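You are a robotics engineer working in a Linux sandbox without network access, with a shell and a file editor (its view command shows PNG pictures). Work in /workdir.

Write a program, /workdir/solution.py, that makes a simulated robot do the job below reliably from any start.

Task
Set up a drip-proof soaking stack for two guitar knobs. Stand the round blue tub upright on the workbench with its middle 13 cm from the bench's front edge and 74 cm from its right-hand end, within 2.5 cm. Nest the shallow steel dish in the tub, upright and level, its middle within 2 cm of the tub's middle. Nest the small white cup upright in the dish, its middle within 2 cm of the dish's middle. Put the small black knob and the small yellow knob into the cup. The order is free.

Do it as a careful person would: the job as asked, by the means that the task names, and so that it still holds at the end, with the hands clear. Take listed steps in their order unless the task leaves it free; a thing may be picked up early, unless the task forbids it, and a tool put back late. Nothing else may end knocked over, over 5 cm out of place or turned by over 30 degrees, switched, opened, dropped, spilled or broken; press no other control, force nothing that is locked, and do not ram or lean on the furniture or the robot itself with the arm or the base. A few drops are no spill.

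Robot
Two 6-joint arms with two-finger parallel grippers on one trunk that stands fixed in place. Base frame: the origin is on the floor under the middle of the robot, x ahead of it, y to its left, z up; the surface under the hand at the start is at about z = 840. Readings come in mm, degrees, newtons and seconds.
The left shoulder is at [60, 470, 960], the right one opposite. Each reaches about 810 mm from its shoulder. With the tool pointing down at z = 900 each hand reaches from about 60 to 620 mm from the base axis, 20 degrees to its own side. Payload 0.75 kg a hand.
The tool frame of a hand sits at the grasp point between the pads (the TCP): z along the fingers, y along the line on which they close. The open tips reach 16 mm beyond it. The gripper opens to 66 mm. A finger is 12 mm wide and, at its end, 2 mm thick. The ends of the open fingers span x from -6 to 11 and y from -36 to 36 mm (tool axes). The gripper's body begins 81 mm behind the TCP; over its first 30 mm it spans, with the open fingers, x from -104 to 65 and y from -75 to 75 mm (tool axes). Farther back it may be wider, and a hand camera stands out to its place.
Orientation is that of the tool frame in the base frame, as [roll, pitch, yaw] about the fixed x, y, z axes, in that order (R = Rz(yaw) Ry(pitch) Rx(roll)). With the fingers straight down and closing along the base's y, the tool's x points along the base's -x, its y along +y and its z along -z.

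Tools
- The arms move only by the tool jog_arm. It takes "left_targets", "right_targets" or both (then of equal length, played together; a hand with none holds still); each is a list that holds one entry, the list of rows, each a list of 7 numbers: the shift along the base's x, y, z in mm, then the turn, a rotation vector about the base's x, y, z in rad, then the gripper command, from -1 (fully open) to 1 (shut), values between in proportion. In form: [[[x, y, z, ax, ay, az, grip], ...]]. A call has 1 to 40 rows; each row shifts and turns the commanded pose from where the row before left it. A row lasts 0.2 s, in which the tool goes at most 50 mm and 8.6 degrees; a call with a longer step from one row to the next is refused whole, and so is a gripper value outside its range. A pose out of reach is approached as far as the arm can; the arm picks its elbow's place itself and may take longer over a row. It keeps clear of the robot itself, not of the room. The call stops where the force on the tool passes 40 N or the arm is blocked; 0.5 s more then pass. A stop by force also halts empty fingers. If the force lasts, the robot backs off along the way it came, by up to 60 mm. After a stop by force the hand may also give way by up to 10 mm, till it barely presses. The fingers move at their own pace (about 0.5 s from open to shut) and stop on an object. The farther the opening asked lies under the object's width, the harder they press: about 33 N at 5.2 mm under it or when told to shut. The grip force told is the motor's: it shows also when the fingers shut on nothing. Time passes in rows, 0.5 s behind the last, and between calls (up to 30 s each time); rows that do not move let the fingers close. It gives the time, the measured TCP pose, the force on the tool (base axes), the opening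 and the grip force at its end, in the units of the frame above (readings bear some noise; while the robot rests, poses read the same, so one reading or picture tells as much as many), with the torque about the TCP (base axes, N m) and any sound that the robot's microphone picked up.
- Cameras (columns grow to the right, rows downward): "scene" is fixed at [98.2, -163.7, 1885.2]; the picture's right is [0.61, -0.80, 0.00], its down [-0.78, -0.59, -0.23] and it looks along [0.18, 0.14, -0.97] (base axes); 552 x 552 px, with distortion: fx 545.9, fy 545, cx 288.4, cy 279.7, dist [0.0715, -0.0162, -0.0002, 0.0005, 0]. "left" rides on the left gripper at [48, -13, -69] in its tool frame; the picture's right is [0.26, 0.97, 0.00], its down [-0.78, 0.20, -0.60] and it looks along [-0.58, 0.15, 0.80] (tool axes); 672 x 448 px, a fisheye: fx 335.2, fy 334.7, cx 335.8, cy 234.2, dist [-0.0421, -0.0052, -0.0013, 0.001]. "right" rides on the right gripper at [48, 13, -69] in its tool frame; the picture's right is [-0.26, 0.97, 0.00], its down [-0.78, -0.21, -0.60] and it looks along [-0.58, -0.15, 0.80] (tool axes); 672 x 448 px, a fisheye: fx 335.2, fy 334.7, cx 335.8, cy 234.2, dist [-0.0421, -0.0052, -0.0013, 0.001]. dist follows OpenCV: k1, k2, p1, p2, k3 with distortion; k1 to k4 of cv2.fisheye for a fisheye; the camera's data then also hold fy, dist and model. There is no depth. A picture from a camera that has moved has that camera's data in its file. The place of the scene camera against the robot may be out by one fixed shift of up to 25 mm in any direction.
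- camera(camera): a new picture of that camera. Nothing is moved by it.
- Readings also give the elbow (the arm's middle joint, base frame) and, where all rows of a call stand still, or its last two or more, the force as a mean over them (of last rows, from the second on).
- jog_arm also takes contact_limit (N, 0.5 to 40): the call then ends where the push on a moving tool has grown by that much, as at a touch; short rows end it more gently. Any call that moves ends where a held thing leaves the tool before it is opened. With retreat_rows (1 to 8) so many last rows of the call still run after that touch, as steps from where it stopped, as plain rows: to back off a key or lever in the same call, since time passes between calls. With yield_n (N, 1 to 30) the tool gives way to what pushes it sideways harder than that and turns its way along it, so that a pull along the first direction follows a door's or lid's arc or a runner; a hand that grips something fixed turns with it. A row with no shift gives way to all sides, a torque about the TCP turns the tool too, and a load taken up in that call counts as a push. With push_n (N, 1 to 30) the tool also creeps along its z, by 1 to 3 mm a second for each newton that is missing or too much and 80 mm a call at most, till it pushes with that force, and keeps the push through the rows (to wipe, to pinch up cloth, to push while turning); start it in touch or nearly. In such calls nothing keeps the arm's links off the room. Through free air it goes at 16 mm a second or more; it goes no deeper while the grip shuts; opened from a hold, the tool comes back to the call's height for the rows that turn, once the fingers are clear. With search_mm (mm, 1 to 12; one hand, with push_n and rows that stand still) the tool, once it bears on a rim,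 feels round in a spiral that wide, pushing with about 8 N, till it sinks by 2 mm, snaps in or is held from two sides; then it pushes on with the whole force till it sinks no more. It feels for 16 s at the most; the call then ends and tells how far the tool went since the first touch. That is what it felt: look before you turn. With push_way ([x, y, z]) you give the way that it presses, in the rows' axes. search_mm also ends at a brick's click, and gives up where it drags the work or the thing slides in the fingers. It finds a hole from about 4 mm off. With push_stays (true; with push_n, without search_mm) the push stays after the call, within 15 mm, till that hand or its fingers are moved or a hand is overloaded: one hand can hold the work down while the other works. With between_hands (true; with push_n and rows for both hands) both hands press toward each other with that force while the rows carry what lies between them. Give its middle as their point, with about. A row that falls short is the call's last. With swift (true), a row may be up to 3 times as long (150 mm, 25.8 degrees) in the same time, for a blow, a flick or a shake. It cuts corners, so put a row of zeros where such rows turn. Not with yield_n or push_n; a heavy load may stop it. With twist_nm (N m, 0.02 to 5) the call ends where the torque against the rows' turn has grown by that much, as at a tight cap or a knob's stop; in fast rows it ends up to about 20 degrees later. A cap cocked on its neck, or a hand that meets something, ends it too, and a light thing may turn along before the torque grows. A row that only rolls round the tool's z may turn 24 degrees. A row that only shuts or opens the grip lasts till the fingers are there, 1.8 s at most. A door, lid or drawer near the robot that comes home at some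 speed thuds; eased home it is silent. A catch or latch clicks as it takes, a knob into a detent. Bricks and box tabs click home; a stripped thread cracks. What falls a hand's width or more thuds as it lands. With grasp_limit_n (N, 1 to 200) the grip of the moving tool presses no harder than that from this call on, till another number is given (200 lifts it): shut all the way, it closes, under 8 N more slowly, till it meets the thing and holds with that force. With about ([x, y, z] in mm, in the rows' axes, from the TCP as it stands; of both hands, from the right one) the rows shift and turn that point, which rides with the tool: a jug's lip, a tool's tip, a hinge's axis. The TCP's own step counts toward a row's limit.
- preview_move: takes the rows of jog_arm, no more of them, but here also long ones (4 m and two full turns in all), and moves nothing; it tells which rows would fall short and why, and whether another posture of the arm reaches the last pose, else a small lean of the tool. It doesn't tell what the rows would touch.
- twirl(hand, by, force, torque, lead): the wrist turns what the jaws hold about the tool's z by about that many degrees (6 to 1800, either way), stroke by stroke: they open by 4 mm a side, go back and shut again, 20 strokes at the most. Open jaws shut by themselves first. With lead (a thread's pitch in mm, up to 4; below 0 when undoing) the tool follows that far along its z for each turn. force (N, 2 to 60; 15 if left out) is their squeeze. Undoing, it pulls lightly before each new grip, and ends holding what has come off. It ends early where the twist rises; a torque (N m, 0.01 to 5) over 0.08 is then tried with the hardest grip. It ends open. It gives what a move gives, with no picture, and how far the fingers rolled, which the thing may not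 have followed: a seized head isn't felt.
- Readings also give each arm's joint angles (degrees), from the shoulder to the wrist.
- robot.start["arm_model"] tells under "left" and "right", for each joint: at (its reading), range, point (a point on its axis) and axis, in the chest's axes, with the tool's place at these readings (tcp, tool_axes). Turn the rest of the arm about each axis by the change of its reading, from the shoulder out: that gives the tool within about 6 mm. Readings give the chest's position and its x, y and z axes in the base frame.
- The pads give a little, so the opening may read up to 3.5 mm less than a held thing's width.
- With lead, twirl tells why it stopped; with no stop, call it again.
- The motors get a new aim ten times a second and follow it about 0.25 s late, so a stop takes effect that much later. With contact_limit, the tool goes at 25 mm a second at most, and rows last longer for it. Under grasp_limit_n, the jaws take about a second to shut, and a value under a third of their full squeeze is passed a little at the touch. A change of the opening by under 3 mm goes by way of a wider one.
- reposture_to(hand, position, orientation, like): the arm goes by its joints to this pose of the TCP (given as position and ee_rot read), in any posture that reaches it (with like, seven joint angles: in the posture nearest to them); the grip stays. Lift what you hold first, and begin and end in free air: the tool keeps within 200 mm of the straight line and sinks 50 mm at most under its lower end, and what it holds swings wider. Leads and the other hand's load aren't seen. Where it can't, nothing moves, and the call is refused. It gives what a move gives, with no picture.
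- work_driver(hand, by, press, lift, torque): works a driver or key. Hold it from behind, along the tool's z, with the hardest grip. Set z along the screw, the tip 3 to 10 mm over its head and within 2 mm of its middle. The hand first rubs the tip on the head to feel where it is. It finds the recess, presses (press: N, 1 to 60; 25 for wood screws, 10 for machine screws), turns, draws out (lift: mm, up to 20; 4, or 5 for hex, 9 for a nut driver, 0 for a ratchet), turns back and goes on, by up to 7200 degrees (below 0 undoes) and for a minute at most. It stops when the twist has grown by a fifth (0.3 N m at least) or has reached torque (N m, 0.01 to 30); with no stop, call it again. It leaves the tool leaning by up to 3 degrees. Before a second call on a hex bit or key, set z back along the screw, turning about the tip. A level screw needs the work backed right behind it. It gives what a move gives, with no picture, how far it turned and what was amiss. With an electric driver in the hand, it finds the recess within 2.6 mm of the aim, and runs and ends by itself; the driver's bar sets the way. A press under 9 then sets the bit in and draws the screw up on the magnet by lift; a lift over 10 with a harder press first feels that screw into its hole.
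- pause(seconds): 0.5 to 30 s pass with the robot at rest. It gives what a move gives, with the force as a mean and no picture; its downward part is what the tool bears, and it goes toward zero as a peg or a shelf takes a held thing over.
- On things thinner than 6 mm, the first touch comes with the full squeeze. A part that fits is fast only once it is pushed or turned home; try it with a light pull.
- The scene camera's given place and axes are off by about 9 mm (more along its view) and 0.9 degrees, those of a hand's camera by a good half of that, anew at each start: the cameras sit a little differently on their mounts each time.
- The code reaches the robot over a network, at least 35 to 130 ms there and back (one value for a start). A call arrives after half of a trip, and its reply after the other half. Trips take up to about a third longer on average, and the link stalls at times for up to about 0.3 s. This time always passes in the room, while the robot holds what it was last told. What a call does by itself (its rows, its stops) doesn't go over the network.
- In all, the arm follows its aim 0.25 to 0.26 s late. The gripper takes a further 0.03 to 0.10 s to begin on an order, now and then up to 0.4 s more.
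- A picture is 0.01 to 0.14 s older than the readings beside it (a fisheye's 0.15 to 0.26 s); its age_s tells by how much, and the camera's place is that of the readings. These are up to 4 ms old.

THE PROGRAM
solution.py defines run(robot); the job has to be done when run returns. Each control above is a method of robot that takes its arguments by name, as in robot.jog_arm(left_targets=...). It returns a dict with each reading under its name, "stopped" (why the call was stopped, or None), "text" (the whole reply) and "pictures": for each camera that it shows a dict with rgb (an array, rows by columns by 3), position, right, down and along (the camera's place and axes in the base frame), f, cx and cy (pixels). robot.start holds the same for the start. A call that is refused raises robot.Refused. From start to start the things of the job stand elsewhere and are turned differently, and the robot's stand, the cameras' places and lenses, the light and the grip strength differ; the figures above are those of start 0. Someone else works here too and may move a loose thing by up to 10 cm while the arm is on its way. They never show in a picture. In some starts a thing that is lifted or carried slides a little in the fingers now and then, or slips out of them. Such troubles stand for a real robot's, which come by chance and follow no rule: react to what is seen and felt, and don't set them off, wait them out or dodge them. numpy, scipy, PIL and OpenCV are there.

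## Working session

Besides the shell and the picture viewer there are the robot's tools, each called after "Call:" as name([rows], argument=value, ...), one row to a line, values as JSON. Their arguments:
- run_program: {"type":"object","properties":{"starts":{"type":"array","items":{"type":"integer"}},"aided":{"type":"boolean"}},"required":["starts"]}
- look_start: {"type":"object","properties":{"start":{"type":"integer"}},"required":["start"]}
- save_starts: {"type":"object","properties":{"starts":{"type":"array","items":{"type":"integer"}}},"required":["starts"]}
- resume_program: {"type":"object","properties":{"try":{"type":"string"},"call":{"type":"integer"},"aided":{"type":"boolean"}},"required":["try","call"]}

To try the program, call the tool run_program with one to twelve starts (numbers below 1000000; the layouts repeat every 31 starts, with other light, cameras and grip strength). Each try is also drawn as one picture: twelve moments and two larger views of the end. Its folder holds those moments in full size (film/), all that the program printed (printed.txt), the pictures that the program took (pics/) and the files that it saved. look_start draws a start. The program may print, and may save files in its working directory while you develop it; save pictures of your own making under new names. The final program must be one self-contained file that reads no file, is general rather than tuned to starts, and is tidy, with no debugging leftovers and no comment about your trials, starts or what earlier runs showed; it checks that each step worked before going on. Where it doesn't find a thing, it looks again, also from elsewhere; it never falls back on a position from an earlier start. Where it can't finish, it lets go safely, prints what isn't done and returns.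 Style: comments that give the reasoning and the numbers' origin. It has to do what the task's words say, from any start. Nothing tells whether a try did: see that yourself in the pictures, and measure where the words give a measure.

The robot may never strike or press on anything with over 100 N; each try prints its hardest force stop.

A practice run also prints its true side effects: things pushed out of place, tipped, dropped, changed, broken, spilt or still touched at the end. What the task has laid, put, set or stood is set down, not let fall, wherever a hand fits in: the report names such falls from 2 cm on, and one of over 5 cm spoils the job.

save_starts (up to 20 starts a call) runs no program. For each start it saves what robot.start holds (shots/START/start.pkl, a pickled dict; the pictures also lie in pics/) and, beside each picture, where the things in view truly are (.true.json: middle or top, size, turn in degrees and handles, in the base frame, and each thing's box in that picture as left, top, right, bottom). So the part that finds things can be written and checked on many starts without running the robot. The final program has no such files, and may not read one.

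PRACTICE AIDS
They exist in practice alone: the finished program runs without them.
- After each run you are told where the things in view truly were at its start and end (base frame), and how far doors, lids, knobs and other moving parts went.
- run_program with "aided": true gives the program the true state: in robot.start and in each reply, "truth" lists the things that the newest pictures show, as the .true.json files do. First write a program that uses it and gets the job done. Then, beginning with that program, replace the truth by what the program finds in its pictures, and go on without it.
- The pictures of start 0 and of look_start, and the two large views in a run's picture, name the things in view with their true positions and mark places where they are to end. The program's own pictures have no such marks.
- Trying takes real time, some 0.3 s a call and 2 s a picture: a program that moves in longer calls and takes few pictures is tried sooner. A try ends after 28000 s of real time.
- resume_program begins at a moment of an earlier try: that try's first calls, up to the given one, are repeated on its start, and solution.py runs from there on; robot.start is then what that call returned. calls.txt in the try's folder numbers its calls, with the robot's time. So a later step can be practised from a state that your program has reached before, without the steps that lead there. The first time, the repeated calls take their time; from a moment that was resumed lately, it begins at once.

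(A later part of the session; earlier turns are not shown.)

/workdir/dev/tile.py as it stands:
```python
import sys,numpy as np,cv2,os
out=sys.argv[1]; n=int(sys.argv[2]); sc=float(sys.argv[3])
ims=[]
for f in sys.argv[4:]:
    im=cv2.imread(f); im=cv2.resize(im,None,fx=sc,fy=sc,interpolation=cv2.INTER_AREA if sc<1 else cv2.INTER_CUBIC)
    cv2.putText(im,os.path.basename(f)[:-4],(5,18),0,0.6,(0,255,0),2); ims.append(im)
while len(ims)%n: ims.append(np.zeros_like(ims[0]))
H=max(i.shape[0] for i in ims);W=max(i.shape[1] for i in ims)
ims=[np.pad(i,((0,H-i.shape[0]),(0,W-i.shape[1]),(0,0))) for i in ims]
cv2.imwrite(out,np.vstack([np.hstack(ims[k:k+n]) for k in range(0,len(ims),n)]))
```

View /workdir/dev/m1.png

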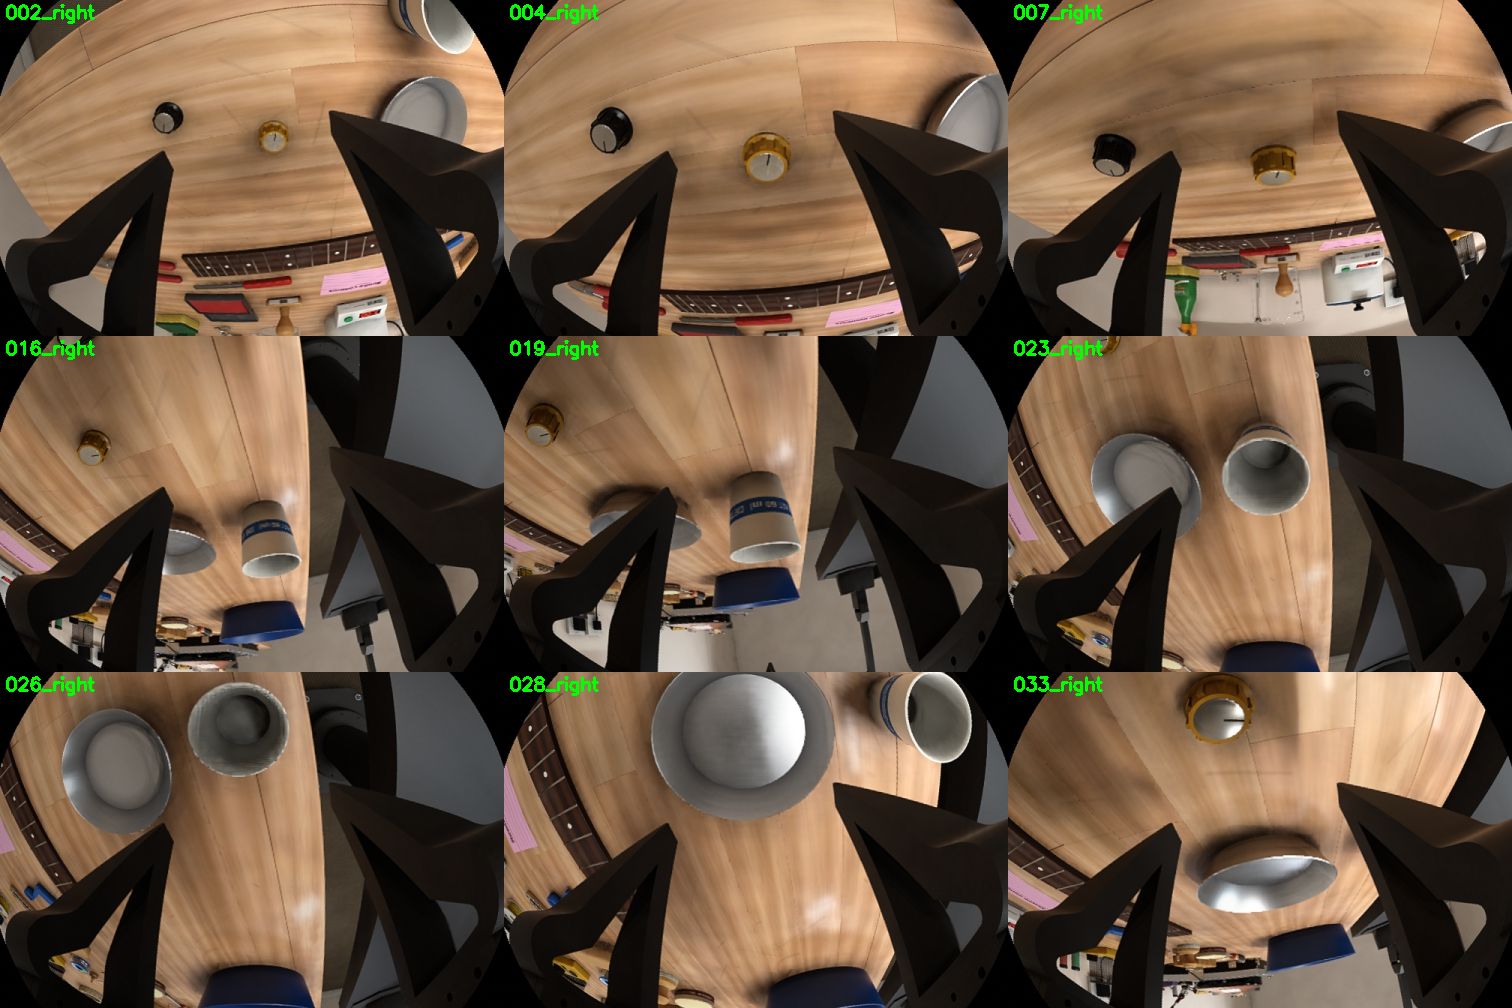

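```bash
cd /workdir; mkdir -p src; cat > src/a_arm.py <<'EOF'
import cv2
import numpy as np
from scipy.optimize import least_squares
from scipy.spatial.transform import Rotation

# All lengths are mm in the base frame, all angles radians unless they say otherwise.
BENCH_Z = 840.0
UP = np.array([0.0, 0.0, 1.0])
TOOL_DOWN = np.diag([-1.0, 1.0, -1.0])
OPEN_GAP = 66.0

# Poses of a hand are those of the point midway between its fingertips: 16 mm beyond the
# TCP, and 3.2 mm along the tool's x, where the middle of the tips' ends lies.
TIP = np.array([3.2, 0.0, 16.0])


def turn(vector):
    return cv2.Rodrigues(np.asarray(vector, float))[0]


def turn_between(start, end):
    return Rotation.from_matrix(end @ start.T).as_rotvec()


def unit(vector):
    return vector / np.linalg.norm(vector, axis=-1, keepdims=True)


def heading(angle):
    return np.stack([np.cos(angle), np.sin(angle), np.zeros_like(angle)], -1)


def at_height(point, z):
    return np.array([point[0], point[1], z])


def hand_axes(yaw, lean=0.0, toward=None):
    """Fingers down, the camera looking along `yaw`, the tips leaning to heading `toward`."""
    toward = yaw if toward is None else toward
    return turn(lean * np.cross(heading(toward), UP)) @ turn(yaw * UP) @ TOOL_DOWN


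class Stopped(Exception):
    """A step did not go as planned; the job looks again and decides anew."""


class Arm:
    """One arm: its kinematics with the errors found so far, and moves that land on target."""

    JOINTS = [0, 1, 3, 4, 5, 6]  # the third of the seven readings is no joint
    # How far each joint comes to rest behind its command, held by its friction.
    LAG = np.radians([0.2, 0.8, 0.45, 0.22, 0.24, 0.18])
    # Expected sizes of the errors: joint zeros, sag of joints 2 to 5, the base's shift and
    # tilt, two link lengths, and the camera's shift and turn against the fingertips.
    SPREAD = np.array([0.03] * 6 + [0.01] * 4 + [6.0] * 3 + [0.01] * 2 + [2.0] * 2
                      + [0.4] * 3 + [0.007] * 3)
    # The wrist lies 216 mm behind the tips and gets 606 mm from the shoulder at most.
    WRIST_REACH = 588.0

    def __init__(self, robot, name):
        self.robot, self.name = robot, name
        start = robot.start
        model = start["arm_model"][name]
        chest = np.array(start["chest position"], float)
        self.axes = unit(np.array(model["axis"], float)[self.JOINTS])
        self.points = np.array(model["point"], float)[self.JOINTS] + chest
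        self.zero = np.radians(model["at"])[self.JOINTS]
        self.limits = np.radians(model["range"])[self.JOINTS]
        self.tcp = np.array(model["tcp"], float) + chest
        self.tool = Rotation.from_matrix(np.array(model["tool_axes"]).T).as_matrix()
        self.shoulder = self.points[1]
        self.errors = np.zeros(len(self.SPREAD))
        self.lag = np.zeros(6)
        self.grip = -1.0
        self.read(start)

    def read(self, reply):
        self.joints = np.radians(reply[self.name + "_joint angles"])[self.JOINTS]
        self.gap = reply[self.name + "_finger_gap"]

    def chain(self, joints):
        """Joint axes, points on them, the TCP and the tool's axes of the faultless arm."""
        rotation, shift, axes, points = np.eye(3), np.zeros(3), [], []
        for axis, point, angle in zip(self.axes, self.points, joints - self.zero):
            axes.append(rotation @ axis)
            points.append(rotation @ point + shift)
            step = turn(axes[-1] * angle)
            rotation, shift = step @ rotation, step @ (shift - points[-1]) + points[-1]
        return np.array(axes), np.array(points), rotation @ self.tcp + shift, rotation @ self.tool

    def model(self, joints):
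        """The hand's true pose, and how its shift and turn depend on the first 17 errors."""
        axes, points, tcp, tool = self.chain(joints)
        # Sag grows with the lever of the hand's weight, which acts 110 mm behind the TCP.
        levers = np.cross(tcp - 110 * tool[:, 2] - points, -UP)
        load = (levers * axes).sum(1)[1:5] / [400, 400, 100, 100]
        e = self.errors
        axes, points, tcp, tool = self.chain(joints + e[:6] + np.r_[0, e[6:10] * load, 0])
        links = unit(points[[2, 4]] - points[[1, 2]])
        arm = tcp + tool @ TIP + e[15:17] @ links - points[0]
        tilt = turn([e[13], e[14], 0])
        by_joint = np.vstack([np.cross(axes, arm + points[0] - points).T, axes.T])
        level = np.eye(3)[:2]
        slopes = np.hstack([by_joint, by_joint[:, 1:5] * load, np.eye(6, 3),
                            np.vstack([np.cross(level, arm).T, level.T]),
                            np.vstack([links.T, np.zeros((3, 2))])])
        return points[0] + tilt @ arm + e[10:13], tilt @ tool, slopes

    def pose(self):
        return self.model(self.joints)[:2]

    def bearing(self, point):
        return np.arctan2(point[1] - self.shoulder[1], point[0] - self.shoulder[0])

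    def solve(self, position, axes, joints=None):
        """Joint readings at which the hand is truly at this pose, or None if out of reach."""
        if np.linalg.norm(position - 216 * axes[:, 2] - self.shoulder) > self.WRIST_REACH + 10:
            return None
        if joints is None:
            # Start elbow-up and fingers-down, with waist and wrist already turned to suit.
            waist = self.bearing(position)
            yaw = np.arctan2(-axes[1, 0], -axes[0, 0])
            roll = (waist - yaw + np.pi) % (2 * np.pi) - np.pi
            joints = np.array([waist, 0.0, 1.4, 0.0, 1.75, roll])
        scale = np.array([1, 1, 1, 200, 200, 200])
        for _ in range(30):
            now, now_axes, slopes = self.model(joints)
            miss = np.r_[position - now, turn_between(now_axes, axes)] * scale
            if np.linalg.norm(miss) < 0.05:
                inside = (joints > self.limits[:, 0] + 0.06) & (joints < self.limits[:, 1] - 0.06)
                return joints if inside.all() else None
            step = np.linalg.lstsq(slopes[:, :6] * scale[:, None], miss, rcond=1e-4)[0]
            joints = joints + step / max(1.0, np.abs(step).max() / 0.4)
        return None

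    def reaches(self, position, axes):
        near = np.linalg.norm(position - 216 * axes[:, 2] - self.shoulder) < self.WRIST_REACH
        return near and self.solve(position, axes) is not None

    def jog(self, rows, **options):
        rows = [[float(value) for value in row] + [self.grip] for row in rows]
        reply = self.robot.jog_arm(**{self.name + "_targets": [rows]}, **options)
        self.read(reply)
        return reply

    def follow(self, path, **options):
        """Go through these joint readings, one a row, commanding ahead by each joint's lag."""
        rows, lag, last = [], self.lag, self.joints
        _, _, tcp, tool = self.chain(last + lag)
        for joints in path:
            step = joints - last
            lag = np.where(np.abs(step) > 3e-4, np.sign(step) * self.LAG, lag)
            _, _, next_tcp, next_tool = self.chain(joints + lag)
            rows.append(np.r_[next_tcp - tcp, turn_between(tool, next_tool)])
            tcp, tool, last = next_tcp, next_tool, joints
        self.lag = lag
        rows += [np.zeros(6)] * 2
        for first in range(0, len(rows), 40):
            reply = self.jog(rows[first:first + 40], **options)
            if reply["stopped"] or "out of reach" in reply["text"]:
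                self.lag = np.zeros(6)
                return reply["stopped"] or "out of reach"
        return None

    def move(self, position, axes, speed=150.0, within=None, **options):
        """Go straight to a pose at `speed` mm/s, and creep on till `within` mm of it."""
        goal = self.solve(position, axes)
        if goal is None:
            raise Stopped("the %s hand does not reach %s" % (self.name, np.round(position)))
        start, start_axes = self.pose()
        # The hand turns as it would with its joints moving evenly, which keeps the wrist
        # within its range; one radian of that counts as 330 mm of the way.
        swing = np.abs(goal - self.joints)[3:].max() + np.abs(goal - self.joints)[0]
        way = max(np.linalg.norm(position - start), 330 * min(
            swing, np.linalg.norm(turn_between(start_axes, axes)) * 3))
        count = int(np.ceil(way / (0.2 * speed) * 1.25)) + 1
        pace = np.minimum(np.minimum(np.arange(count), np.arange(count)[::-1]) + 1, 1 + count / 5)
        path = []
        for share in np.cumsum(pace) / pace.sum():
            even = self.joints + share * (goal - self.joints)
            joints = self.solve(start + share * (position - start), self.model(even)[1], even)
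            path.append(even if joints is None else joints)
        stopped = self.follow(path, **options)
        for _ in range(4 if within else 0):
            if stopped or np.linalg.norm(self.pose()[0] - position) < within:
                break
            # Joints that are nearly there stay as they are: turning back costs twice the lag.
            miss = goal - self.joints
            effect = np.linalg.norm(self.model(self.joints)[2][:3, :6], axis=0) * np.abs(miss)
            stopped = self.follow([self.joints + miss * (effect > within / 3)])
        return stopped

    def set_gap(self, gap, **options):
        self.grip = float(np.clip(1 - 2 * gap / OPEN_GAP, -1, 1))
        self.jog([np.zeros(6)] * 3, **options)
EOF
cat > dev/logger.py <<'EOF'


# ---------------------------------------------------------------- development wrapper
import pickle as _pickle, traceback as _tb, time as _time
class _Log:
    def __init__(s, robot):
        s._r = robot; s.start = robot.start; s.Refused = robot.Refused; s.log = [('start', {}, robot.start)]
    def __getattr__(s, name):
        def call(**k):
            r = getattr(s._r, name)(**k); s.log.append((name, k, r))
            if r.get('stopped'): print('   [call %d stopped: %s]' % (len(s.log) - 1, r['stopped']))
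            return r
        return call
_run = run
def run(robot):
    np.set_printoptions(precision=1, suppress=True, linewidth=200)
    r = _Log(robot)
    try: _run(r)
    except Exception: _tb.print_exc(); print(_tb.format_exc()[-1500:])
    finally: _pickle.dump(r.log, open('log.pkl', 'wb')); print('cpu %.0f s, calls %d' % (_time.process_time(), len(r.log)))
EOF
cat > dev/exp4.py <<'EOF'

def run(robot):
    L, R = Arm(robot, 'left'), Arm(robot, 'right')
    d = np.radians
    def shot(a, p, yaw, lean, within=None):
        p = np.array(p, float); ax = hand_axes(d(yaw), d(lean))
        if not a.reaches(p, ax): print('unreachable', p, yaw, lean); return
        n = len(robot.log); s = a.move(p, ax, within=within)
        if within: print(p, 'calls', len(robot.log) - n, 'err', a.pose()[0] - p, np.degrees(turn_between(ax, a.pose()[1])), s or '')
        robot.camera(camera=a.name)
    for p, yaw, lean in (((300, 330, 1100), 0, -15), ((340, 140, 1100), 70, 0), ((380, 260, 1120), -30, -5), ((340, 400, 1080), -90, 10)):
        shot(L, p, yaw, lean)
    for p, yaw, lean in (((300, -330, 1080), 0, -15), ((340, -600, 1060), -90, 5), ((330, -680, 1060), -40, -15), ((330, -470, 1040), 90, 0), ((330, -270, 1040), 90, 10), ((370, -200, 1060), -50, -5)):
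        shot(R, p, yaw, lean)
    for t in robot.start['truth'] + robot.log[-1][2].get('truth', []): pass
    T = {}
    for n, k, r in robot.log:
        for t in r.get('truth', []):
            if t['name'] in ('dosing cup', 'steel parts dish', 'spare knob'): T[t['name'], tuple(t['centre'])] = 1
    for (name, c) in T:
        yaw = np.degrees(R.bearing(c)) + (90 if 'dish' in name else 0)
        R.move(at_height(c, 990), hand_axes(d(yaw)))
        shot(R, (c[0], c[1], 935), yaw, 0, within=0.8)
        R.move(at_height(c, 990), hand_axes(d(yaw)))
EOF
python3 - <<'EOF'
import pickle,numpy as np
s=pickle.load(open('/workdir/shots/0/start.pkl','rb'))
print([k for k in s]); print(s['arm_model']['right']); print(s['chest position'],s['chest axes'])
for i in range(0,31,3):
    s=pickle.load(open(f'/workdir/shots/{i}/start.pkl','rb')); print(s['chest position'],np.round(s['chest axes'],4).tolist(),s['left_position'],s['right_position'])
EOF
cat src/a_arm.py dev/exp4.py dev/logger.py > solution.py
```

```text
['stopped', 'text', 't', 'left_position', 'left_ee_rot', 'left_force', 'left_wrist_torque', 'left_finger_gap', 'left_grasp_force', 'left_joint angles', 'left_elbow', 'right_position', 'right_ee_rot', 'right_force', 'right_wrist_torque', 'right_finger_gap', 'right_grasp_force', 'right_joint angles', 'right_elbow', 'chest position', 'chest axes', 'pictures', 'arm_model']
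{'at': [20.89, -3.64, 0.0, 79.8, 0.02, 104.29, 20.64], 'range': [[-175.0, 175.0], [-104.0, 70.0], [0.0, 0.0], [2.0, 178.0], [-175.0, 175.0], [-105.0, 126.0], [-175.0, 175.0]], 'point': [[60.0, -470.0, -48.1], [60.0, -470.0, 0.0], [60.0, -470.0, 0.0], [97.7, -455.6, 303.2], [279.2, -386.4, 351.0], [369.9, -351.7, 375.0], [369.1, -352.0, 270.2]], 'axis': [[0.0, 0.0, 1.0], [-0.3565, 0.9343, 0.0], [0.0, 0.0, 0.0], [-0.3565, 0.9343, 0.0], [0.9071, 0.3462, 0.2393], [-0.3566, 0.9343, 0.0003], [-0.0073, -0.0024, -1.0]], 'slides': [False, False, False, False, False, False, False], 'tcp': [368.5, -352.2, 175.2], 'tool_axes': [[-1.0, -0.0035, 0.0065], [-0.0036, 1.0, -0.0024], [-0.0065, -0.0024, -1.0]]}
[-0.0, -0.1, 960.0] [[1.0, -0.0002, 0.0], [0.0002, 1.0, 0.0], [0.0, 0.0, 1.0]]
[-0.0, -0.1, 960.0] [[1.0, -0.0002, 0.0], [0.0002, 1.0, 0.0], [0.0, 0.0, 1.0]] [397.1, 470.5, 1130.5] [368.3, -352.2, 1135.1]
[-0.0, 0.0, 960.1] [[1.0, -0.0002, 0.0], [0.0002, 1.0, 0.0], [0.0, 0.0, 1.0]] [396.7, 470.5, 1098.8] [324.8, -263.5, 1104.0]
[-0.1, -0.3, 960.2] [[1.0, 0.0, 0.0], [0.0, 1.0, 0.0], [0.0, 0.0, 1.0]] [274.1, 94.6, 1081.7] [262.5, -123.7, 1081.6]
[-0.1, 0.0, 960.0] [[1.0, 0.0, 0.0], [0.0, 1.0, 0.0], [0.0, 0.0, 1.0]] [396.1, 469.1, 1077.4] [362.8, -410.7, 1083.0]
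[-0.1, 0.1, 959.9] [[1.0, -0.0002, 0.0], [0.0002, 1.0, 0.0], [0.0, 0.0, 1.0]] [396.2, 470.6, 1078.9] [293.4, -338.4, 1083.6]
[0.0, 0.0, 960.0] [[1.0, 0.0, 0.0], [0.0, 1.0, 0.0], [0.0, 0.0, 1.0]] [272.3, 99.4, 1104.7] [350.5, -229.0, 1082.0]
[0.0, 0.0, 960.0] [[1.0, 0.0, 0.0], [0.0, 1.0, 0.0], [0.0, 0.0, 1.0]] [396.2, 469.6, 1113.1] [288.2, -338.1, 1117.4]
[-0.2, -0.0, 959.9] [[1.0, -0.0002, 0.0], [0.0002, 1.0, 0.0], [0.0, 0.0, 1.0]] [300.4, 469.7, 1158.0] [257.2, -330.5, 1165.0]
[0.0, -0.0, 960.1] [[1.0, -0.0002, 0.0], [0.0002, 1.0, 0.0], [0.0, 0.0, 1.0]] [397.1, 469.8, 1124.9] [346.6, -342.9, 1128.4]
[0.1, 0.1, 959.9] [[1.0, 0.0, 0.0], [0.0, 1.0, 0.0], [0.0, 0.0, 1.0]] [300.4, 469.8, 1152.6] [284.7, -350.8, 1156.3]
[-0.2, -0.1, 960.1] [[1.0, 0.0, 0.0], [0.0, 1.0, 0.0], [0.0, 0.0, 1.0]] [396.7, 469.9, 1123.8] [336.3, -313.5, 1127.5]
```

Call:
run_program(starts=[6,3], aided=true)

```text
start 6: the program ran to its end; ended at 110 s after 50 calls; force stops 0; side effects: none; picture: runs/006_start6/film.png
truly, at the start (base frame, mm): plastic tub middle [375.0, 376.0, 875.0], turned 82.0 degrees; workbench front edge top [375.0, 30.0, 840.0], turned -90.0 degrees; steel parts dish middle [444.0, -180.0, 852.0], turned 76.0 degrees; floor tub top [375.0, 376.0, 844.0], turned 82.0 degrees; dosing cup middle [291.0, -127.0, 868.0], turned -123.0 degrees; parts dish top [444.0, -180.0, 844.0], turned 76.0 degrees; spare knob middle [390.0, -331.0, 846.0], turned -46.0 degrees; spare knob middle [334.0, -315.0, 846.0], turned 100.0 degrees; spare fretboard middle [570.0, -210.0, 843.0], turned -88.0 degrees; felt polishing pad middle [610.0, 150.0, 863.0], turned -90.0 degrees; polish tin middle [590.0, 230.0, 850.0], turned -90.0 degrees
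truly, at the end (base frame, mm): plastic tub middle [375.0, 376.0, 875.0], turned 82.0 degrees; workbench front edge top [375.0, 30.0, 840.0], turned -90.0 degrees; steel parts dish middle [444.0, -180.0, 852.0], turned 76.0 degrees; floor tub top [375.0, 376.0, 844.0], turned 82.0 degrees; dosing cup middle [291.0, -127.0, 868.0], turned -123.0 degrees; parts dish top [444.0, -180.0, 844.0], turned 76.0 degrees; spare knob middle [390.0, -331.0, 846.0], turned -46.0 degrees; spare knob middle [334.0, -315.0, 846.0], turned 100.0 degrees; spare fretboard middle [570.0, -210.0, 843.0], turned -88.0 degrees; fret file middle [638.0, -380.0, 845.0], turned -86.0 degrees; polish tin middle [590.0, 230.0, 850.0], turned -90.0 degrees; cross screwdriver middle [570.0, 350.0, 852.0], turned -86.0 degrees; pliers middle [572.0, -550.0, 848.0], turned -100.0 degrees; felt polishing pad middle [610.0, 150.0, 863.0], turned -90.0 degrees; job card middle [685.0, -190.0, 840.0]; rubber stamp middle [720.0, -320.0, 879.0], turned -90.0 degrees
truly, parts that move: cleaner start button slides from 0 (shut) to 2 (open) mm: -0 at the start, -0 to -0 on the way, -0 at the end
unreachable [ 340.  400. 1080.] -90 10
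[ 444. -180.  935.] calls 5 err [-2.   0.9 -2. ] [0.2 0.1 0.3] 
[ 291. -127.  935.] calls 4 err [-0.3  0.  -0.6] [-0.3 -0.2  0.8] 
[ 390. -331.  935.] calls 5 err [-0.3  0.5  0.8] [ 0.2  0.3 -0.5] 
[ 334. -315.  935.] calls 5 err [ 1.1  1.4 -0. ] [0.1 0.  0.6] 
cpu 4 s, calls 51

start 3: the program ran to its end; ended at 109 s after 51 calls; force stops 0; side effects: none; picture: runs/006_start3/film.png
truly, at the start (base frame, mm): plastic tub middle [300.0, 260.0, 875.0], turned 86.0 degrees; workbench front edge top [325.0, -20.0, 840.0], turned -90.0 degrees; steel parts dish middle [356.0, -241.0, 852.0], turned -90.0 degrees; floor tub top [300.0, 260.0, 844.0], turned 86.0 degrees; dosing cup middle [245.0, -253.0, 868.0], turned -91.0 degrees; parts dish top [356.0, -241.0, 844.0], turned -90.0 degrees; spare knob middle [454.0, -309.0, 846.0], turned -94.0 degrees; spare knob middle [248.0, -420.0, 846.0], turned 71.0 degrees; masking tape scrap middle [520.0, 455.0, 841.0]; cross screwdriver middle [520.0, 300.0, 852.0], turned -86.0 degrees; spare fretboard middle [520.0, -260.0, 843.0], turned -88.0 degrees; masking tape scrap middle [595.0, 445.0, 841.0]; wiring jig middle [640.0, 315.0, 860.0], turned -90.0 degrees; fret file middle [588.0, -430.0, 845.0], turned -86.0 degrees; job card middle [635.0, -240.0, 840.0]; polish tin middle [540.0, 180.0, 850.0], turned -90.0 degrees
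truly, at the end (base frame, mm): plastic tub middle [300.0, 260.0, 875.0], turned 86.0 degrees; workbench front edge top [325.0, -20.0, 840.0], turned -90.0 degrees; steel parts dish middle [356.0, -241.0, 852.0], turned -90.0 degrees; floor tub top [300.0, 260.0, 844.0], turned 86.0 degrees; dosing cup middle [245.0, -253.0, 868.0], turned -91.0 degrees; parts dish top [356.0, -241.0, 844.0], turned -90.0 degrees; spare knob middle [454.0, -309.0, 846.0], turned -94.0 degrees; spare knob middle [248.0, -420.0, 846.0], turned 71.0 degrees; cross screwdriver middle [520.0, 300.0, 852.0], turned -86.0 degrees; polish tin middle [540.0, 180.0, 850.0], turned -90.0 degrees; spare fretboard middle [520.0, -260.0, 843.0], turned -88.0 degrees; pliers middle [522.0, -600.0, 848.0], turned -100.0 degrees; fret file middle [588.0, -430.0, 845.0], turned -86.0 degrees; felt polishing pad middle [560.0, 100.0, 863.0], turned -90.0 degrees; masking tape scrap middle [520.0, 455.0, 841.0]; wiring jig middle [640.0, 315.0, 860.0], turned -90.0 degrees
truly, parts that move: ground wire turns from 0 (shut) to 12 (open) degrees: 3.9 at the start, 3.9 to 3.9 on the way, 3.9 at the end; cleaner start button slides from 0 (shut) to 2 (open) mm: -0 at the start, -0 to -0 on the way, -0 at the end
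unreachable [ 340.  400. 1080.] -90 10
[ 356. -241.  935.] calls 5 err [-0.1 -1.2 -0.1] [0.1 0.4 0. ] 
[ 245. -253.  935.] calls 5 err [-0.8  0.1 -0.3] [-0.1 -0.2  0.3] 
[ 454. -309.  935.] calls 5 err [ 0.7 -2.  -0.4] [ 0.3  0.1 -0.3] 
[ 248. -420.  935.] calls 5 err [-0.4 -1.5 -1.6] [-0.3  0.4  0.2] 
cpu 4 s, calls 52
```

```bash
cd /workdir; export OMP_NUM_THREADS=1 OPENBLAS_NUM_THREADS=1; cat > dev/lagv.py <<'EOF'
import sys,pickle; sys.path.insert(0,'/workdir/src')
from a_arm import *
np.set_printoptions(precision=2,suppress=True,linewidth=200)
class Rb: pass
log=pickle.load(open(sys.argv[1]+'/log.pkl','rb')); rb=Rb(); rb.start=log[0][2]
A={h:Arm(rb,h) for h in('left','right')}; cmd={h:A[h].chain(A[h].joints)[2:] for h in A}; qc0={h:A[h].joints for h in A}
for i,(n,k,r) in enumerate(log):
    if n!='jog_arm': continue
    h=list(k)[0].split('_')[0]; a=A[h]; p,R=cmd[h]
    for row in k[h+'_targets'][0]: p=p+row[:3]; R=turn(row[3:6])@R
    cmd[h]=p,R; q0=a.joints; a.read(r); qc=a.solve(p+R@TIP,R,a.joints)
    if qc is None: print(i,'none'); continue
    print(i,h[0],len(k[h+'_targets'][0]),'dcmd',np.degrees(qc-qc0[h]),'moved',np.degrees(a.joints-q0),'lag',np.degrees(qc-a.joints)); qc0[h]=qc
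EOF
python3 dev/lagv.py runs/006_start6 | tail -28; python3 dev/tile.py dev/m1.png 4 0.56 $(ls runs/006_start6/pics/*t.png | head -16)
```

```text
19 r 40 dcmd [  -0.54   12.82   -6.63   -5.5    -8.22 -172.72] moved [  -1.    14.4   -8.6   -4.1   -5.6 -172.9] lag [ 0.41 -0.98  1.64 -0.86 -2.63  0.3 ]
20 r 6 dcmd [-0.03  0.28 -0.07 -0.16 -0.35 -5.16] moved [ 0.   0.2 -0.1 -0.4  0.  -4.9] lag [ 0.38 -0.9   1.67 -0.62 -2.98  0.04]
21 r 6 dcmd [  0.59  -2.44  12.42   0.76 -13.39  -0.13] moved [  0.6  -0.8  12.3   0.4 -13.4  -0.3] lag [ 0.37 -2.54  1.79 -0.26 -2.96  0.2 ]
22 r 3 dcmd [-0.82 -0.15 -1.48 -0.01 -0.04  0.01] moved [-0.5 -0.1 -0.8  0.2 -0.2 -0.1] lag [ 0.06 -2.59  1.11 -0.47 -2.81  0.31]
23 r 3 dcmd [ 0.47 -0.09  1.08 -0.68  0.7  -0.02] moved [ 0.  -0.1  0.4 -0.3  0.3 -0.1] lag [ 0.53 -2.58  1.79 -0.84 -2.41  0.39]
24 r 3 dcmd [ 0.08  0.02 -1.06 -0.01 -0.66  0.01] moved [ 0.1 -0.1 -0.5 -0.1 -0.1  0. ] lag [ 0.51 -2.46  1.22 -0.75 -2.96  0.4 ]
25 r 3 dcmd [-0.    1.68  1.23  0.61  0.02 -0.  ] moved [ 0.1  0.   0.9  0.4 -0.5  0. ] lag [ 0.41 -0.78  1.55 -0.55 -2.44  0.4 ]
27 r 6 dcmd [ -0.51  -2.35 -10.6   -0.7   10.95   0.48] moved [ -0.3  -0.3 -10.4  -0.4  11.    0.3] lag [ 0.2  -2.83  1.35 -0.85 -2.49  0.57]
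28 r 29 dcmd [ 20.27 -11.42  17.95  -2.16  -2.73  90.93] moved [ 19.7 -12.8  18.9  -2.   -4.8  90.8] lag [ 0.77 -1.45  0.4  -1.01 -0.42  0.7 ]
29 r 6 dcmd [ -1.35   2.31  10.17   2.63 -12.48  -1.4 ] moved [ -1.    0.3  10.3   2.5 -12.   -1.4] lag [ 0.42  0.56  0.27 -0.88 -0.89  0.69]
30 r 3 dcmd [ 0.44  0.59 -1.24 -0.75 -0.39 -0.01] moved [ 0.1  0.4 -0.4 -0.5 -0.4 -0.1] lag [ 0.76  0.75 -0.58 -1.13 -0.89  0.79]
31 r 3 dcmd [-0.44  0.18  0.94  0.65  0.01  0.  ] moved [-0.1  0.1  0.3  0.4 -0.2 -0.2] lag [ 0.43  0.83  0.06 -0.88 -0.68  0.99]
32 r 3 dcmd [ 0.45  0.09 -1.16 -0.64  0.7  -0.03] moved [ 0.3  0.2 -0.3 -0.6  0.3  0. ] lag [ 0.57  0.72 -0.8  -0.92 -0.28  0.97]
34 r 6 dcmd [-0.62 -3.77 -7.74  0.84  9.76  0.73] moved [-0.3 -1.8 -7.9  0.7  9.7  0.8] lag [ 0.25 -1.25 -0.64 -0.79 -0.22  0.89]
35 r 13 dcmd [-32.89  -9.4   14.    -0.72  -3.16  -0.43] moved [-33.2 -11.4  13.6  -0.4  -2.6  -0.4] lag [ 0.56  0.76 -0.24 -1.11 -0.78  0.86]
36 r 6 dcmd [  0.48   3.24   8.74   0.49 -11.31   0.61] moved [  0.1   2.8   8.2   0.3 -11.    0. ] lag [ 0.94  1.2   0.3  -0.92 -1.09  1.47]
37 r 3 dcmd [-0.01  0.4  -1.21 -0.64  0.64 -0.02] moved [ 0.   0.7 -0.4 -0.4  0.4  0.1] lag [ 0.93  0.9  -0.51 -1.16 -0.85  1.35]
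38 r 3 dcmd [ 0.02 -1.89  0.99  0.61 -0.75  0.04] moved [ 0.1  0.   0.1  0.3 -0.6  0. ] lag [ 0.85 -0.99  0.39 -0.85 -0.99  1.39]
39 r 3 dcmd [-0.51 -0.3   0.   -0.53  0.84 -0.02] moved [-0.1 -0.6  0.2 -0.3  0.2  0.3] lag [ 0.44 -0.68  0.19 -1.08 -0.35  1.07]
40 r 3 dcmd [-0.01  1.9  -1.13  0.65  0.17 -0.02] moved [-0.1  0.4 -0.5  0.5  0.6  0. ] lag [ 0.53  0.82 -0.44 -0.93 -0.78  1.05]
42 r 6 dcmd [ 0.48 -4.42 -7.17 -0.7   9.74 -0.9 ] moved [ 0.2 -2.7 -7.2 -0.4  9.4 -0.5] lag [ 0.81 -0.9  -0.41 -1.23 -0.45  0.66]
43 r 6 dcmd [ 6.59 -8.07 10.04  0.53 -1.3   0.59] moved [ 6.4 -8.   8.9  0.2 -0.7  0.3] lag [ 1.   -0.98  0.73 -0.89 -1.05  0.95]
44 r 6 dcmd [  0.12   4.55   7.9   -0.58 -10.8   -0.3 ] moved [  0.2   2.5   8.3  -0.4 -10.6  -0.4] lag [ 0.92  1.07  0.33 -1.07 -1.25  1.05]
45 r 3 dcmd [-0.46  0.43 -1.29  0.72 -0.2   0.01] moved [-0.3  0.5 -0.4  0.7 -0.4 -0.2] lag [ 0.76  1.01 -0.56 -1.05 -1.05  1.25]
46 r 3 dcmd [ 0.65 -1.66  0.02 -0.85  0.68 -0.  ] moved [ 0.4 -0.2 -0.2 -0.8  0.3 -0.1] lag [ 1.   -0.46 -0.34 -1.1  -0.67  1.35]
47 r 3 dcmd [-0.56  1.74  1.07  0.87 -0.56 -0.01] moved [-0.3  0.   0.5  0.6  0.   0. ] lag [ 0.74  1.29  0.23 -0.83 -1.23  1.34]
48 r 3 dcmd [ 0.52  0.13 -1.18 -0.66 -0.1  -0.  ] moved [ 0.2  0.4 -0.6 -0.1 -0.1  0. ] lag [ 1.06  1.02 -0.35 -1.4  -1.22  1.33]
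50 r 6 dcmd [-0.43 -4.94 -7.25 -0.06 11.13  0.73] moved [-0.3 -3.2 -7.3 -0.4 10.5  0.8] lag [ 0.94 -0.72 -0.3  -1.05 -0.59  1.26]
```

View /workdir/dev/m1.png

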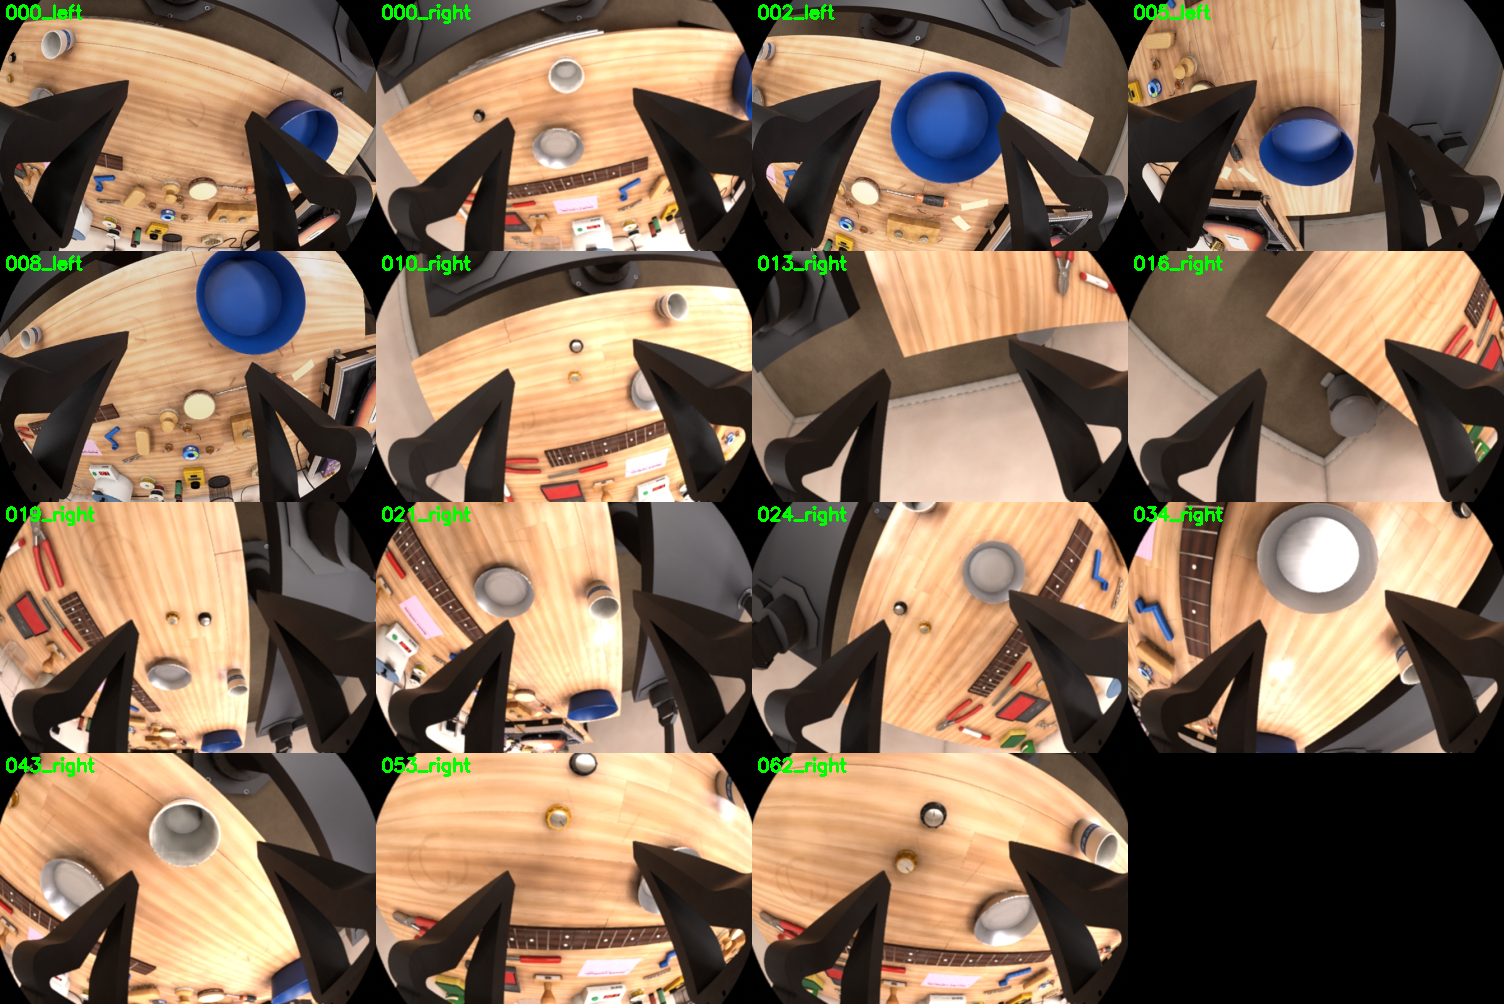

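```bash
cd /workdir; export OMP_NUM_THREADS=1 OPENBLAS_NUM_THREADS=1; python3 - <<'EOF'
import re
s=open('src/a_arm.py').read()
s=s.replace('''        self.joints = np.radians(reply[self.name + "_joint angles"])[self.JOINTS]
        self.gap = reply[self.name + "_finger_gap"]
''','''        """Take the readings; the joints' come rounded, so they are refined by the TCP's."""
        joints = np.radians(reply[self.name + "_joint angles"])[self.JOINTS]
        axes, points, tcp, tool = self.chain(joints)
        read_tool = Rotation.from_euler("xyz", reply[self.name + "_ee_rot"], degrees=True)
        miss = np.r_[reply[self.name + "_position"] - tcp,
                     200 * turn_between(tool, read_tool.as_matrix()), np.zeros(6)]
        slopes = np.vstack([np.cross(axes, tcp - points).T, 200 * axes.T, 30 * np.eye(6)])
        self.joints = joints + np.linalg.lstsq(slopes, miss, rcond=None)[0]
        self.gap = reply[self.name + "_finger_gap"]
''')
s=s.replace("LAG = np.radians([0.2, 0.8, 0.45, 0.22, 0.24, 0.18])","LAG = np.radians([0.12, 0.75, 0.32, 0.1, 0.17, 0.1])")
open('src/a_arm.py','w').write(s)
EOF
python3 dev/lagv.py runs/006_start3 | tail -32; python3 - <<'EOF'
import pickle
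log=pickle.load(open('/workdir/runs/006_start3/log.pkl','rb'))
print(log[30][2]['text']); print({k:v for k,v in log[2][2]['pictures']['left'].items() if k!='rgb'})
EOF
```

```text
13 r 35 dcmd [ 39.   -27.15  31.43  -0.84 -21.54 -91.56] moved [ 38.24 -25.23  29.94  -0.4  -19.71 -91.96] lag [ 0.82 -1.64  1.26 -0.82 -1.9   0.36]
15 r 12 dcmd [32.15 10.51 -8.67  7.   -6.98 31.81] moved [32.31  9.15 -7.78  7.2  -7.38 31.46] lag [ 0.67 -0.28  0.38 -1.02 -1.5   0.7 ]
17 r 40 dcmd [  5.25  20.   -28.96  -2.19  17.83 146.22] moved [  6.21  19.5  -28.46  -3.87  16.63 146.88] lag [-0.29  0.22 -0.13  0.65 -0.3   0.04]
19 r 40 dcmd [   0.87   -8.9    23.27   -6.05  -16.56 -172.04] moved [   0.1    -6.74   22.23   -4.43  -15.35 -172.2 ] lag [ 0.48 -1.94  0.9  -0.97 -1.51  0.2 ]
20 r 6 dcmd [ 0.02 -0.29  0.75 -0.21 -0.62 -5.12] moved [ 0.07 -0.17  0.42 -0.36 -0.16 -4.98] lag [ 0.43 -2.06  1.24 -0.82 -1.97  0.07]
21 r 6 dcmd [ -0.47   2.46   9.43   0.66 -13.29  -0.27] moved [ -0.35   0.46   9.78   0.57 -13.55  -0.79] lag [ 0.31 -0.06  0.88 -0.73 -1.71  0.59]
22 r 3 dcmd [ 0.61  0.54 -1.43 -0.69  0.78 -0.03] moved [ 0.41  0.41 -0.58 -0.42  0.27 -0.05] lag [ 0.51  0.07  0.04 -0.99 -1.2   0.61]
23 r 3 dcmd [-0.57 -0.01  0.95  0.01  0.13  0.  ] moved [-0.25  0.17  0.06  0.    0.47 -0.05] lag [ 0.2  -0.12  0.94 -0.99 -1.54  0.66]
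24 r 3 dcmd [ 0.53 -1.62 -0.93 -0.03 -0.82  0.02] moved [ 0.45 -0.06 -0.1  -0.32 -0.63  0.06] lag [ 0.28 -1.68  0.11 -0.7  -1.72  0.63]
25 r 3 dcmd [-0.76 -0.08  0.94  0.79  0.83  0.01] moved [-0.66 -0.01 -0.    0.74  0.62 -0.11] lag [ 0.18 -1.75  1.05 -0.65 -1.51  0.74]
27 r 6 dcmd [ 0.74 -2.58 -8.45 -0.78  9.85  0.68] moved [ 0.29 -2.44 -7.49 -0.42  9.64  0.4 ] lag [ 0.63 -1.88  0.09 -1.01 -1.3   1.02]
28 r 28 dcmd [ 12.29 -14.33  16.79  -1.16   0.92  90.74] moved [ 12.62 -15.6   16.72  -1.36  -0.23  91.25] lag [ 0.3  -0.61  0.17 -0.82 -0.15  0.51]
29 r 6 dcmd [ -1.64   4.27   9.04   1.89 -12.47  -1.84] moved [ -1.19   2.53   9.01   1.4  -11.79  -1.51] lag [-0.15  1.13  0.19 -0.32 -0.83  0.18]
30 r 3 dcmd [-0.    0.19 -0.95  0.09 -0.79  0.  ] moved [-0.09  0.39 -0.1   0.32 -0.99  0.09] lag [-0.06  0.93 -0.65 -0.56 -0.63  0.09]
31 r 3 dcmd [ 0.45 -1.81  1.05 -0.64  0.7  -0.  ] moved [ 0.18 -0.49  0.49 -0.43  0.3  -0.25] lag [ 0.21 -0.4  -0.09 -0.76 -0.23  0.33]
32 r 3 dcmd [-0.54  1.89 -1.27  0.63 -0.64  0.02] moved [-0.32  0.3  -0.47  0.43 -0.42 -0.09] lag [-0.    1.19 -0.89 -0.56 -0.45  0.44]
33 r 3 dcmd [ 0.55 -1.71  1.06 -0.64  0.79 -0.01] moved [ 0.43 -0.18  0.29 -0.44  0.19  0.1 ] lag [ 0.12 -0.34 -0.12 -0.77  0.15  0.33]
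35 r 6 dcmd [-0.74 -3.02 -8.88  0.76 11.06 -0.22] moved [-0.53 -2.72 -8.4   0.33 11.23 -0.14] lag [-0.08 -0.64 -0.59 -0.33 -0.02  0.25]
36 r 12 dcmd [-27.    27.62 -31.69  -0.1    5.63   0.54] moved [-26.94  26.59 -31.71   0.     5.62   0.37] lag [-0.15  0.39 -0.56 -0.43 -0.01  0.42]
37 r 6 dcmd [ -0.07   1.22   9.04  -0.66 -10.49  -0.48] moved [-0.35  1.17  8.16 -0.21 -9.94 -0.22] lag [ 0.13  0.43  0.32 -0.88 -0.57  0.16]
38 r 3 dcmd [ 0.63  0.24 -1.12  0.53  0.62  0.01] moved [ 0.46 -0.    0.09  0.21 -0.18 -0.09] lag [ 0.3   0.68 -0.89 -0.56  0.23  0.26]
39 r 3 dcmd [-0.67  0.13 -0.22 -0.54  0.24 -0.01] moved [-0.47  0.22 -0.47 -0.31  0.54 -0.09] lag [ 0.1   0.59 -0.64 -0.79 -0.07  0.34]
40 r 3 dcmd [ 0.63 -0.01  1.1   0.63 -0.74  0.01] moved [ 0.57 -0.06  0.41  0.21 -0.44 -0.08] lag [ 0.16  0.64  0.05 -0.36 -0.37  0.44]
41 r 3 dcmd [-0.77  0.02 -1.04  0.    0.63  0.  ] moved [-0.74  0.02  0.03  0.31 -0.05  0.08] lag [ 0.13  0.64 -1.02 -0.67  0.31  0.36]
43 r 6 dcmd [ 0.83 -3.43 -8.07 -0.73  9.97  0.36] moved [ 0.63 -1.37 -8.27 -0.51 10.04  0.43] lag [ 0.33 -1.42 -0.82 -0.89  0.24  0.29]
44 r 13 dcmd [ -7.66 -44.8   47.35   0.64  -2.01  -0.32] moved [ -7.35 -46.19  45.75   0.4   -1.06  -0.19] lag [ 0.02 -0.02  0.78 -0.65 -0.71  0.17]
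45 r 6 dcmd [ -0.21   6.39   9.68  -0.7  -13.79   0.2 ] moved [ -0.27   4.58  10.28  -0.74 -13.36  -0.26] lag [ 0.08  1.79  0.18 -0.61 -1.14  0.63]
46 r 3 dcmd [ 0.49 -1.75 -1.26  0.93  0.54 -0.02] moved [-0.06 -0.13 -0.58  0.96  0.02 -0.2 ] lag [ 0.64  0.16 -0.5  -0.64 -0.61  0.81]
47 r 3 dcmd [ 0.1   0.02  1.11 -0.84  0.07  0.01] moved [ 0.12 -0.08  0.22 -0.75  0.16 -0.02] lag [ 0.62  0.26  0.39 -0.74 -0.7   0.85]
48 r 3 dcmd [ 0.   -0.01 -0.    0.74 -0.   -0.02] moved [ 0.15 -0.03  0.1   0.43 -0.07  0.1 ] lag [ 0.47  0.29  0.29 -0.43 -0.64  0.72]
49 r 3 dcmd [-0.51  1.77 -1.02 -0.55  0.03  0.01] moved [-0.36  0.43 -0.05 -0.32  0.03 -0.05] lag [ 0.32  1.63 -0.68 -0.65 -0.63  0.78]
51 r 6 dcmd [ 0.61 -5.02 -8.79  0.64 11.77  0.64] moved [ 0.66 -3.06 -9.09  0.22 11.55  1.09] lag [ 0.27 -0.33 -0.38 -0.23 -0.41  0.34]
t: 80.6
left_position: [380.5, 259.8, 1138.6]
left_ee_rot: [-179.0, -6.9, 150.4]
left_force: [2.0, -1.8, 0.4]
left_mean force: [2.72, -1.41, 0.87]
left_wrist_torque: [0.04, -0.05, 0.02]
left_finger_gap: 66.0
left_grasp_force: 0.1
left_joint angles: [32.5, 12.5, 0.0, 58.7, 1.5, 115.7, 3.6]
left_elbow: [161.9, 404.4, 1240.8]
right_position: [247.5, -249.1, 950.3]
right_ee_rot: [179.8, 0.1, -130.8]
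right_force: [-6.4, -8.2, -2.2]
right_mean force: [-6.55, -8.11, -1.2]
right_wrist_torque: [-0.25, 0.27, 0.01]
right_finger_gap: 66.0
right_grasp_force: 0.0
right_joint angles: [49.5, -8.9, 0.0, 121.5, 0.2, 67.3, 0.2]
right_elbow: [66.9, -462.7, 1265.1]
right joints allow a turn about the tool's z of: [170.0, -170.0]
chest position: [-0.0, 0.0, 960.1]
chest axes: [[1.0, 0.0, 0.0], [0.0, 1.0, 0.0], [0.0, 0.0, 1.0]]
{'position': array([ 278.8,  316. , 1194.1]), 'right': array([-0.2484,  0.9658,  0.0739]), 'down': array([0.9037, 0.2036, 0.3767]), 'along': array([ 0.3487,  0.1603, -0.9234]), 'f': 335.2, 'cx': 335.8, 'cy': 234.2, 'fy': 334.7, 'dist': array([-0.0421, -0.0052, -0.0013,  0.001 ]), 'model': 'fisheye', 'age_s': 0.189}
```

```bash
cd /workdir; export OMP_NUM_THREADS=1 OPENBLAS_NUM_THREADS=1; python3 - <<'EOF'
import sys,pickle; sys.path.insert(0,'/workdir/src')
from a_arm import *
np.set_printoptions(precision=2,suppress=True,linewidth=200)
class Rb: pass
rb=Rb(); rb.start=pickle.load(open('shots/0/start.pkl','rb')); a=Arm(rb,'left'); a.limits=a.limits*10-[5,-5]
d=np.radians
for p,y,l in(((340,400,1080),-90,10),((340,400,1080),-90,0),((300,330,1100),0,-15),((380,260,1120),-30,-5)):
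    q=a.solve(np.array(p,float),hand_axes(d(y),d(l))); print(None if q is None else np.degrees(q))
import json,glob
S={}
for i in range(31):
  for f in glob.glob(f'shots/{i}/pics/*.true.json'):
    T=json.load(open(f))['things']; g=[t for t in T if t['name']=='workbench front edge']
    if not g: continue
    g=np.array(g[0]['top'])
    for t in T:
        if 'size' in t and 'centre' in t and t['name'] not in('plastic tub','steel parts dish','dosing cup','spare knob'):
            S[t['name'],tuple((np.array(t['centre'])-g)[:2])]=(t['size'],t['yaw'],t['foot_top_z'][1]-840)
for k,v in sorted(S.items(),key=lambda kv:kv[0][1][0]): print(k[0],np.array(k[1]),v)
EOF
```

```text
[  7.27 -14.3   99.     9.9   93.96 278.02]
[ 14.66 -12.92  97.16  -0.05  95.76 284.61]
[ 25.07  -4.98  86.62   6.81 111.89  26.82]
[ 33.08  11.8   60.11   0.29 113.13   3.14]
spare fretboard [ 195. -240.] ([460.0, 56.0, 7.0], -88.0, 7.0)
cross screwdriver [195. 320.] ([163.0, 27.0, 25.0], -86.0, 25.0)
pliers [ 197. -580.] ([173.0, 40.0, 16.0], -100.0, 17.0)
polish tin [215. 200.] ([74.0, 72.0, 20.0], -90.0, 20.0)
felt polishing pad [235. 120.] ([48.0, 47.0, 47.0], -90.0, 47.0)
wire clipping [244. 344.] ([33.0, 7.0, 2.0], -115.0, 2.0)
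wire clipping [249. 390.] ([33.0, 7.0, 2.0], -70.0, 2.0)
wire clipping [249. 291.] ([33.0, 7.0, 2.0], 70.0, 2.0)
fret file [ 263. -410.] ([160.0, 16.0, 11.0], -86.0, 11.0)
string winder [277. -59.] ([84.0, 55.0, 16.0], -65.0, 16.0)
used potentiometer [277. 153.] ([24.0, 31.0, 28.0], -60.0, 28.0)
fret brush [290.  30.] ([95.0, 36.0, 34.0], -20.0, 34.0)
wiring jig [315. 335.] ([140.0, 80.0, 40.0], -90.0, 40.0)
used potentiometer [341.  82.] ([24.0, 31.0, 28.0], 20.0, 28.0)
rubber stamp [ 345. -350.] ([62.0, 32.0, 78.0], -90.0, 78.0)
spring cavity cover [355. 795.] ([149.0, 97.0, 2.0], -104.0, 137.0)
```

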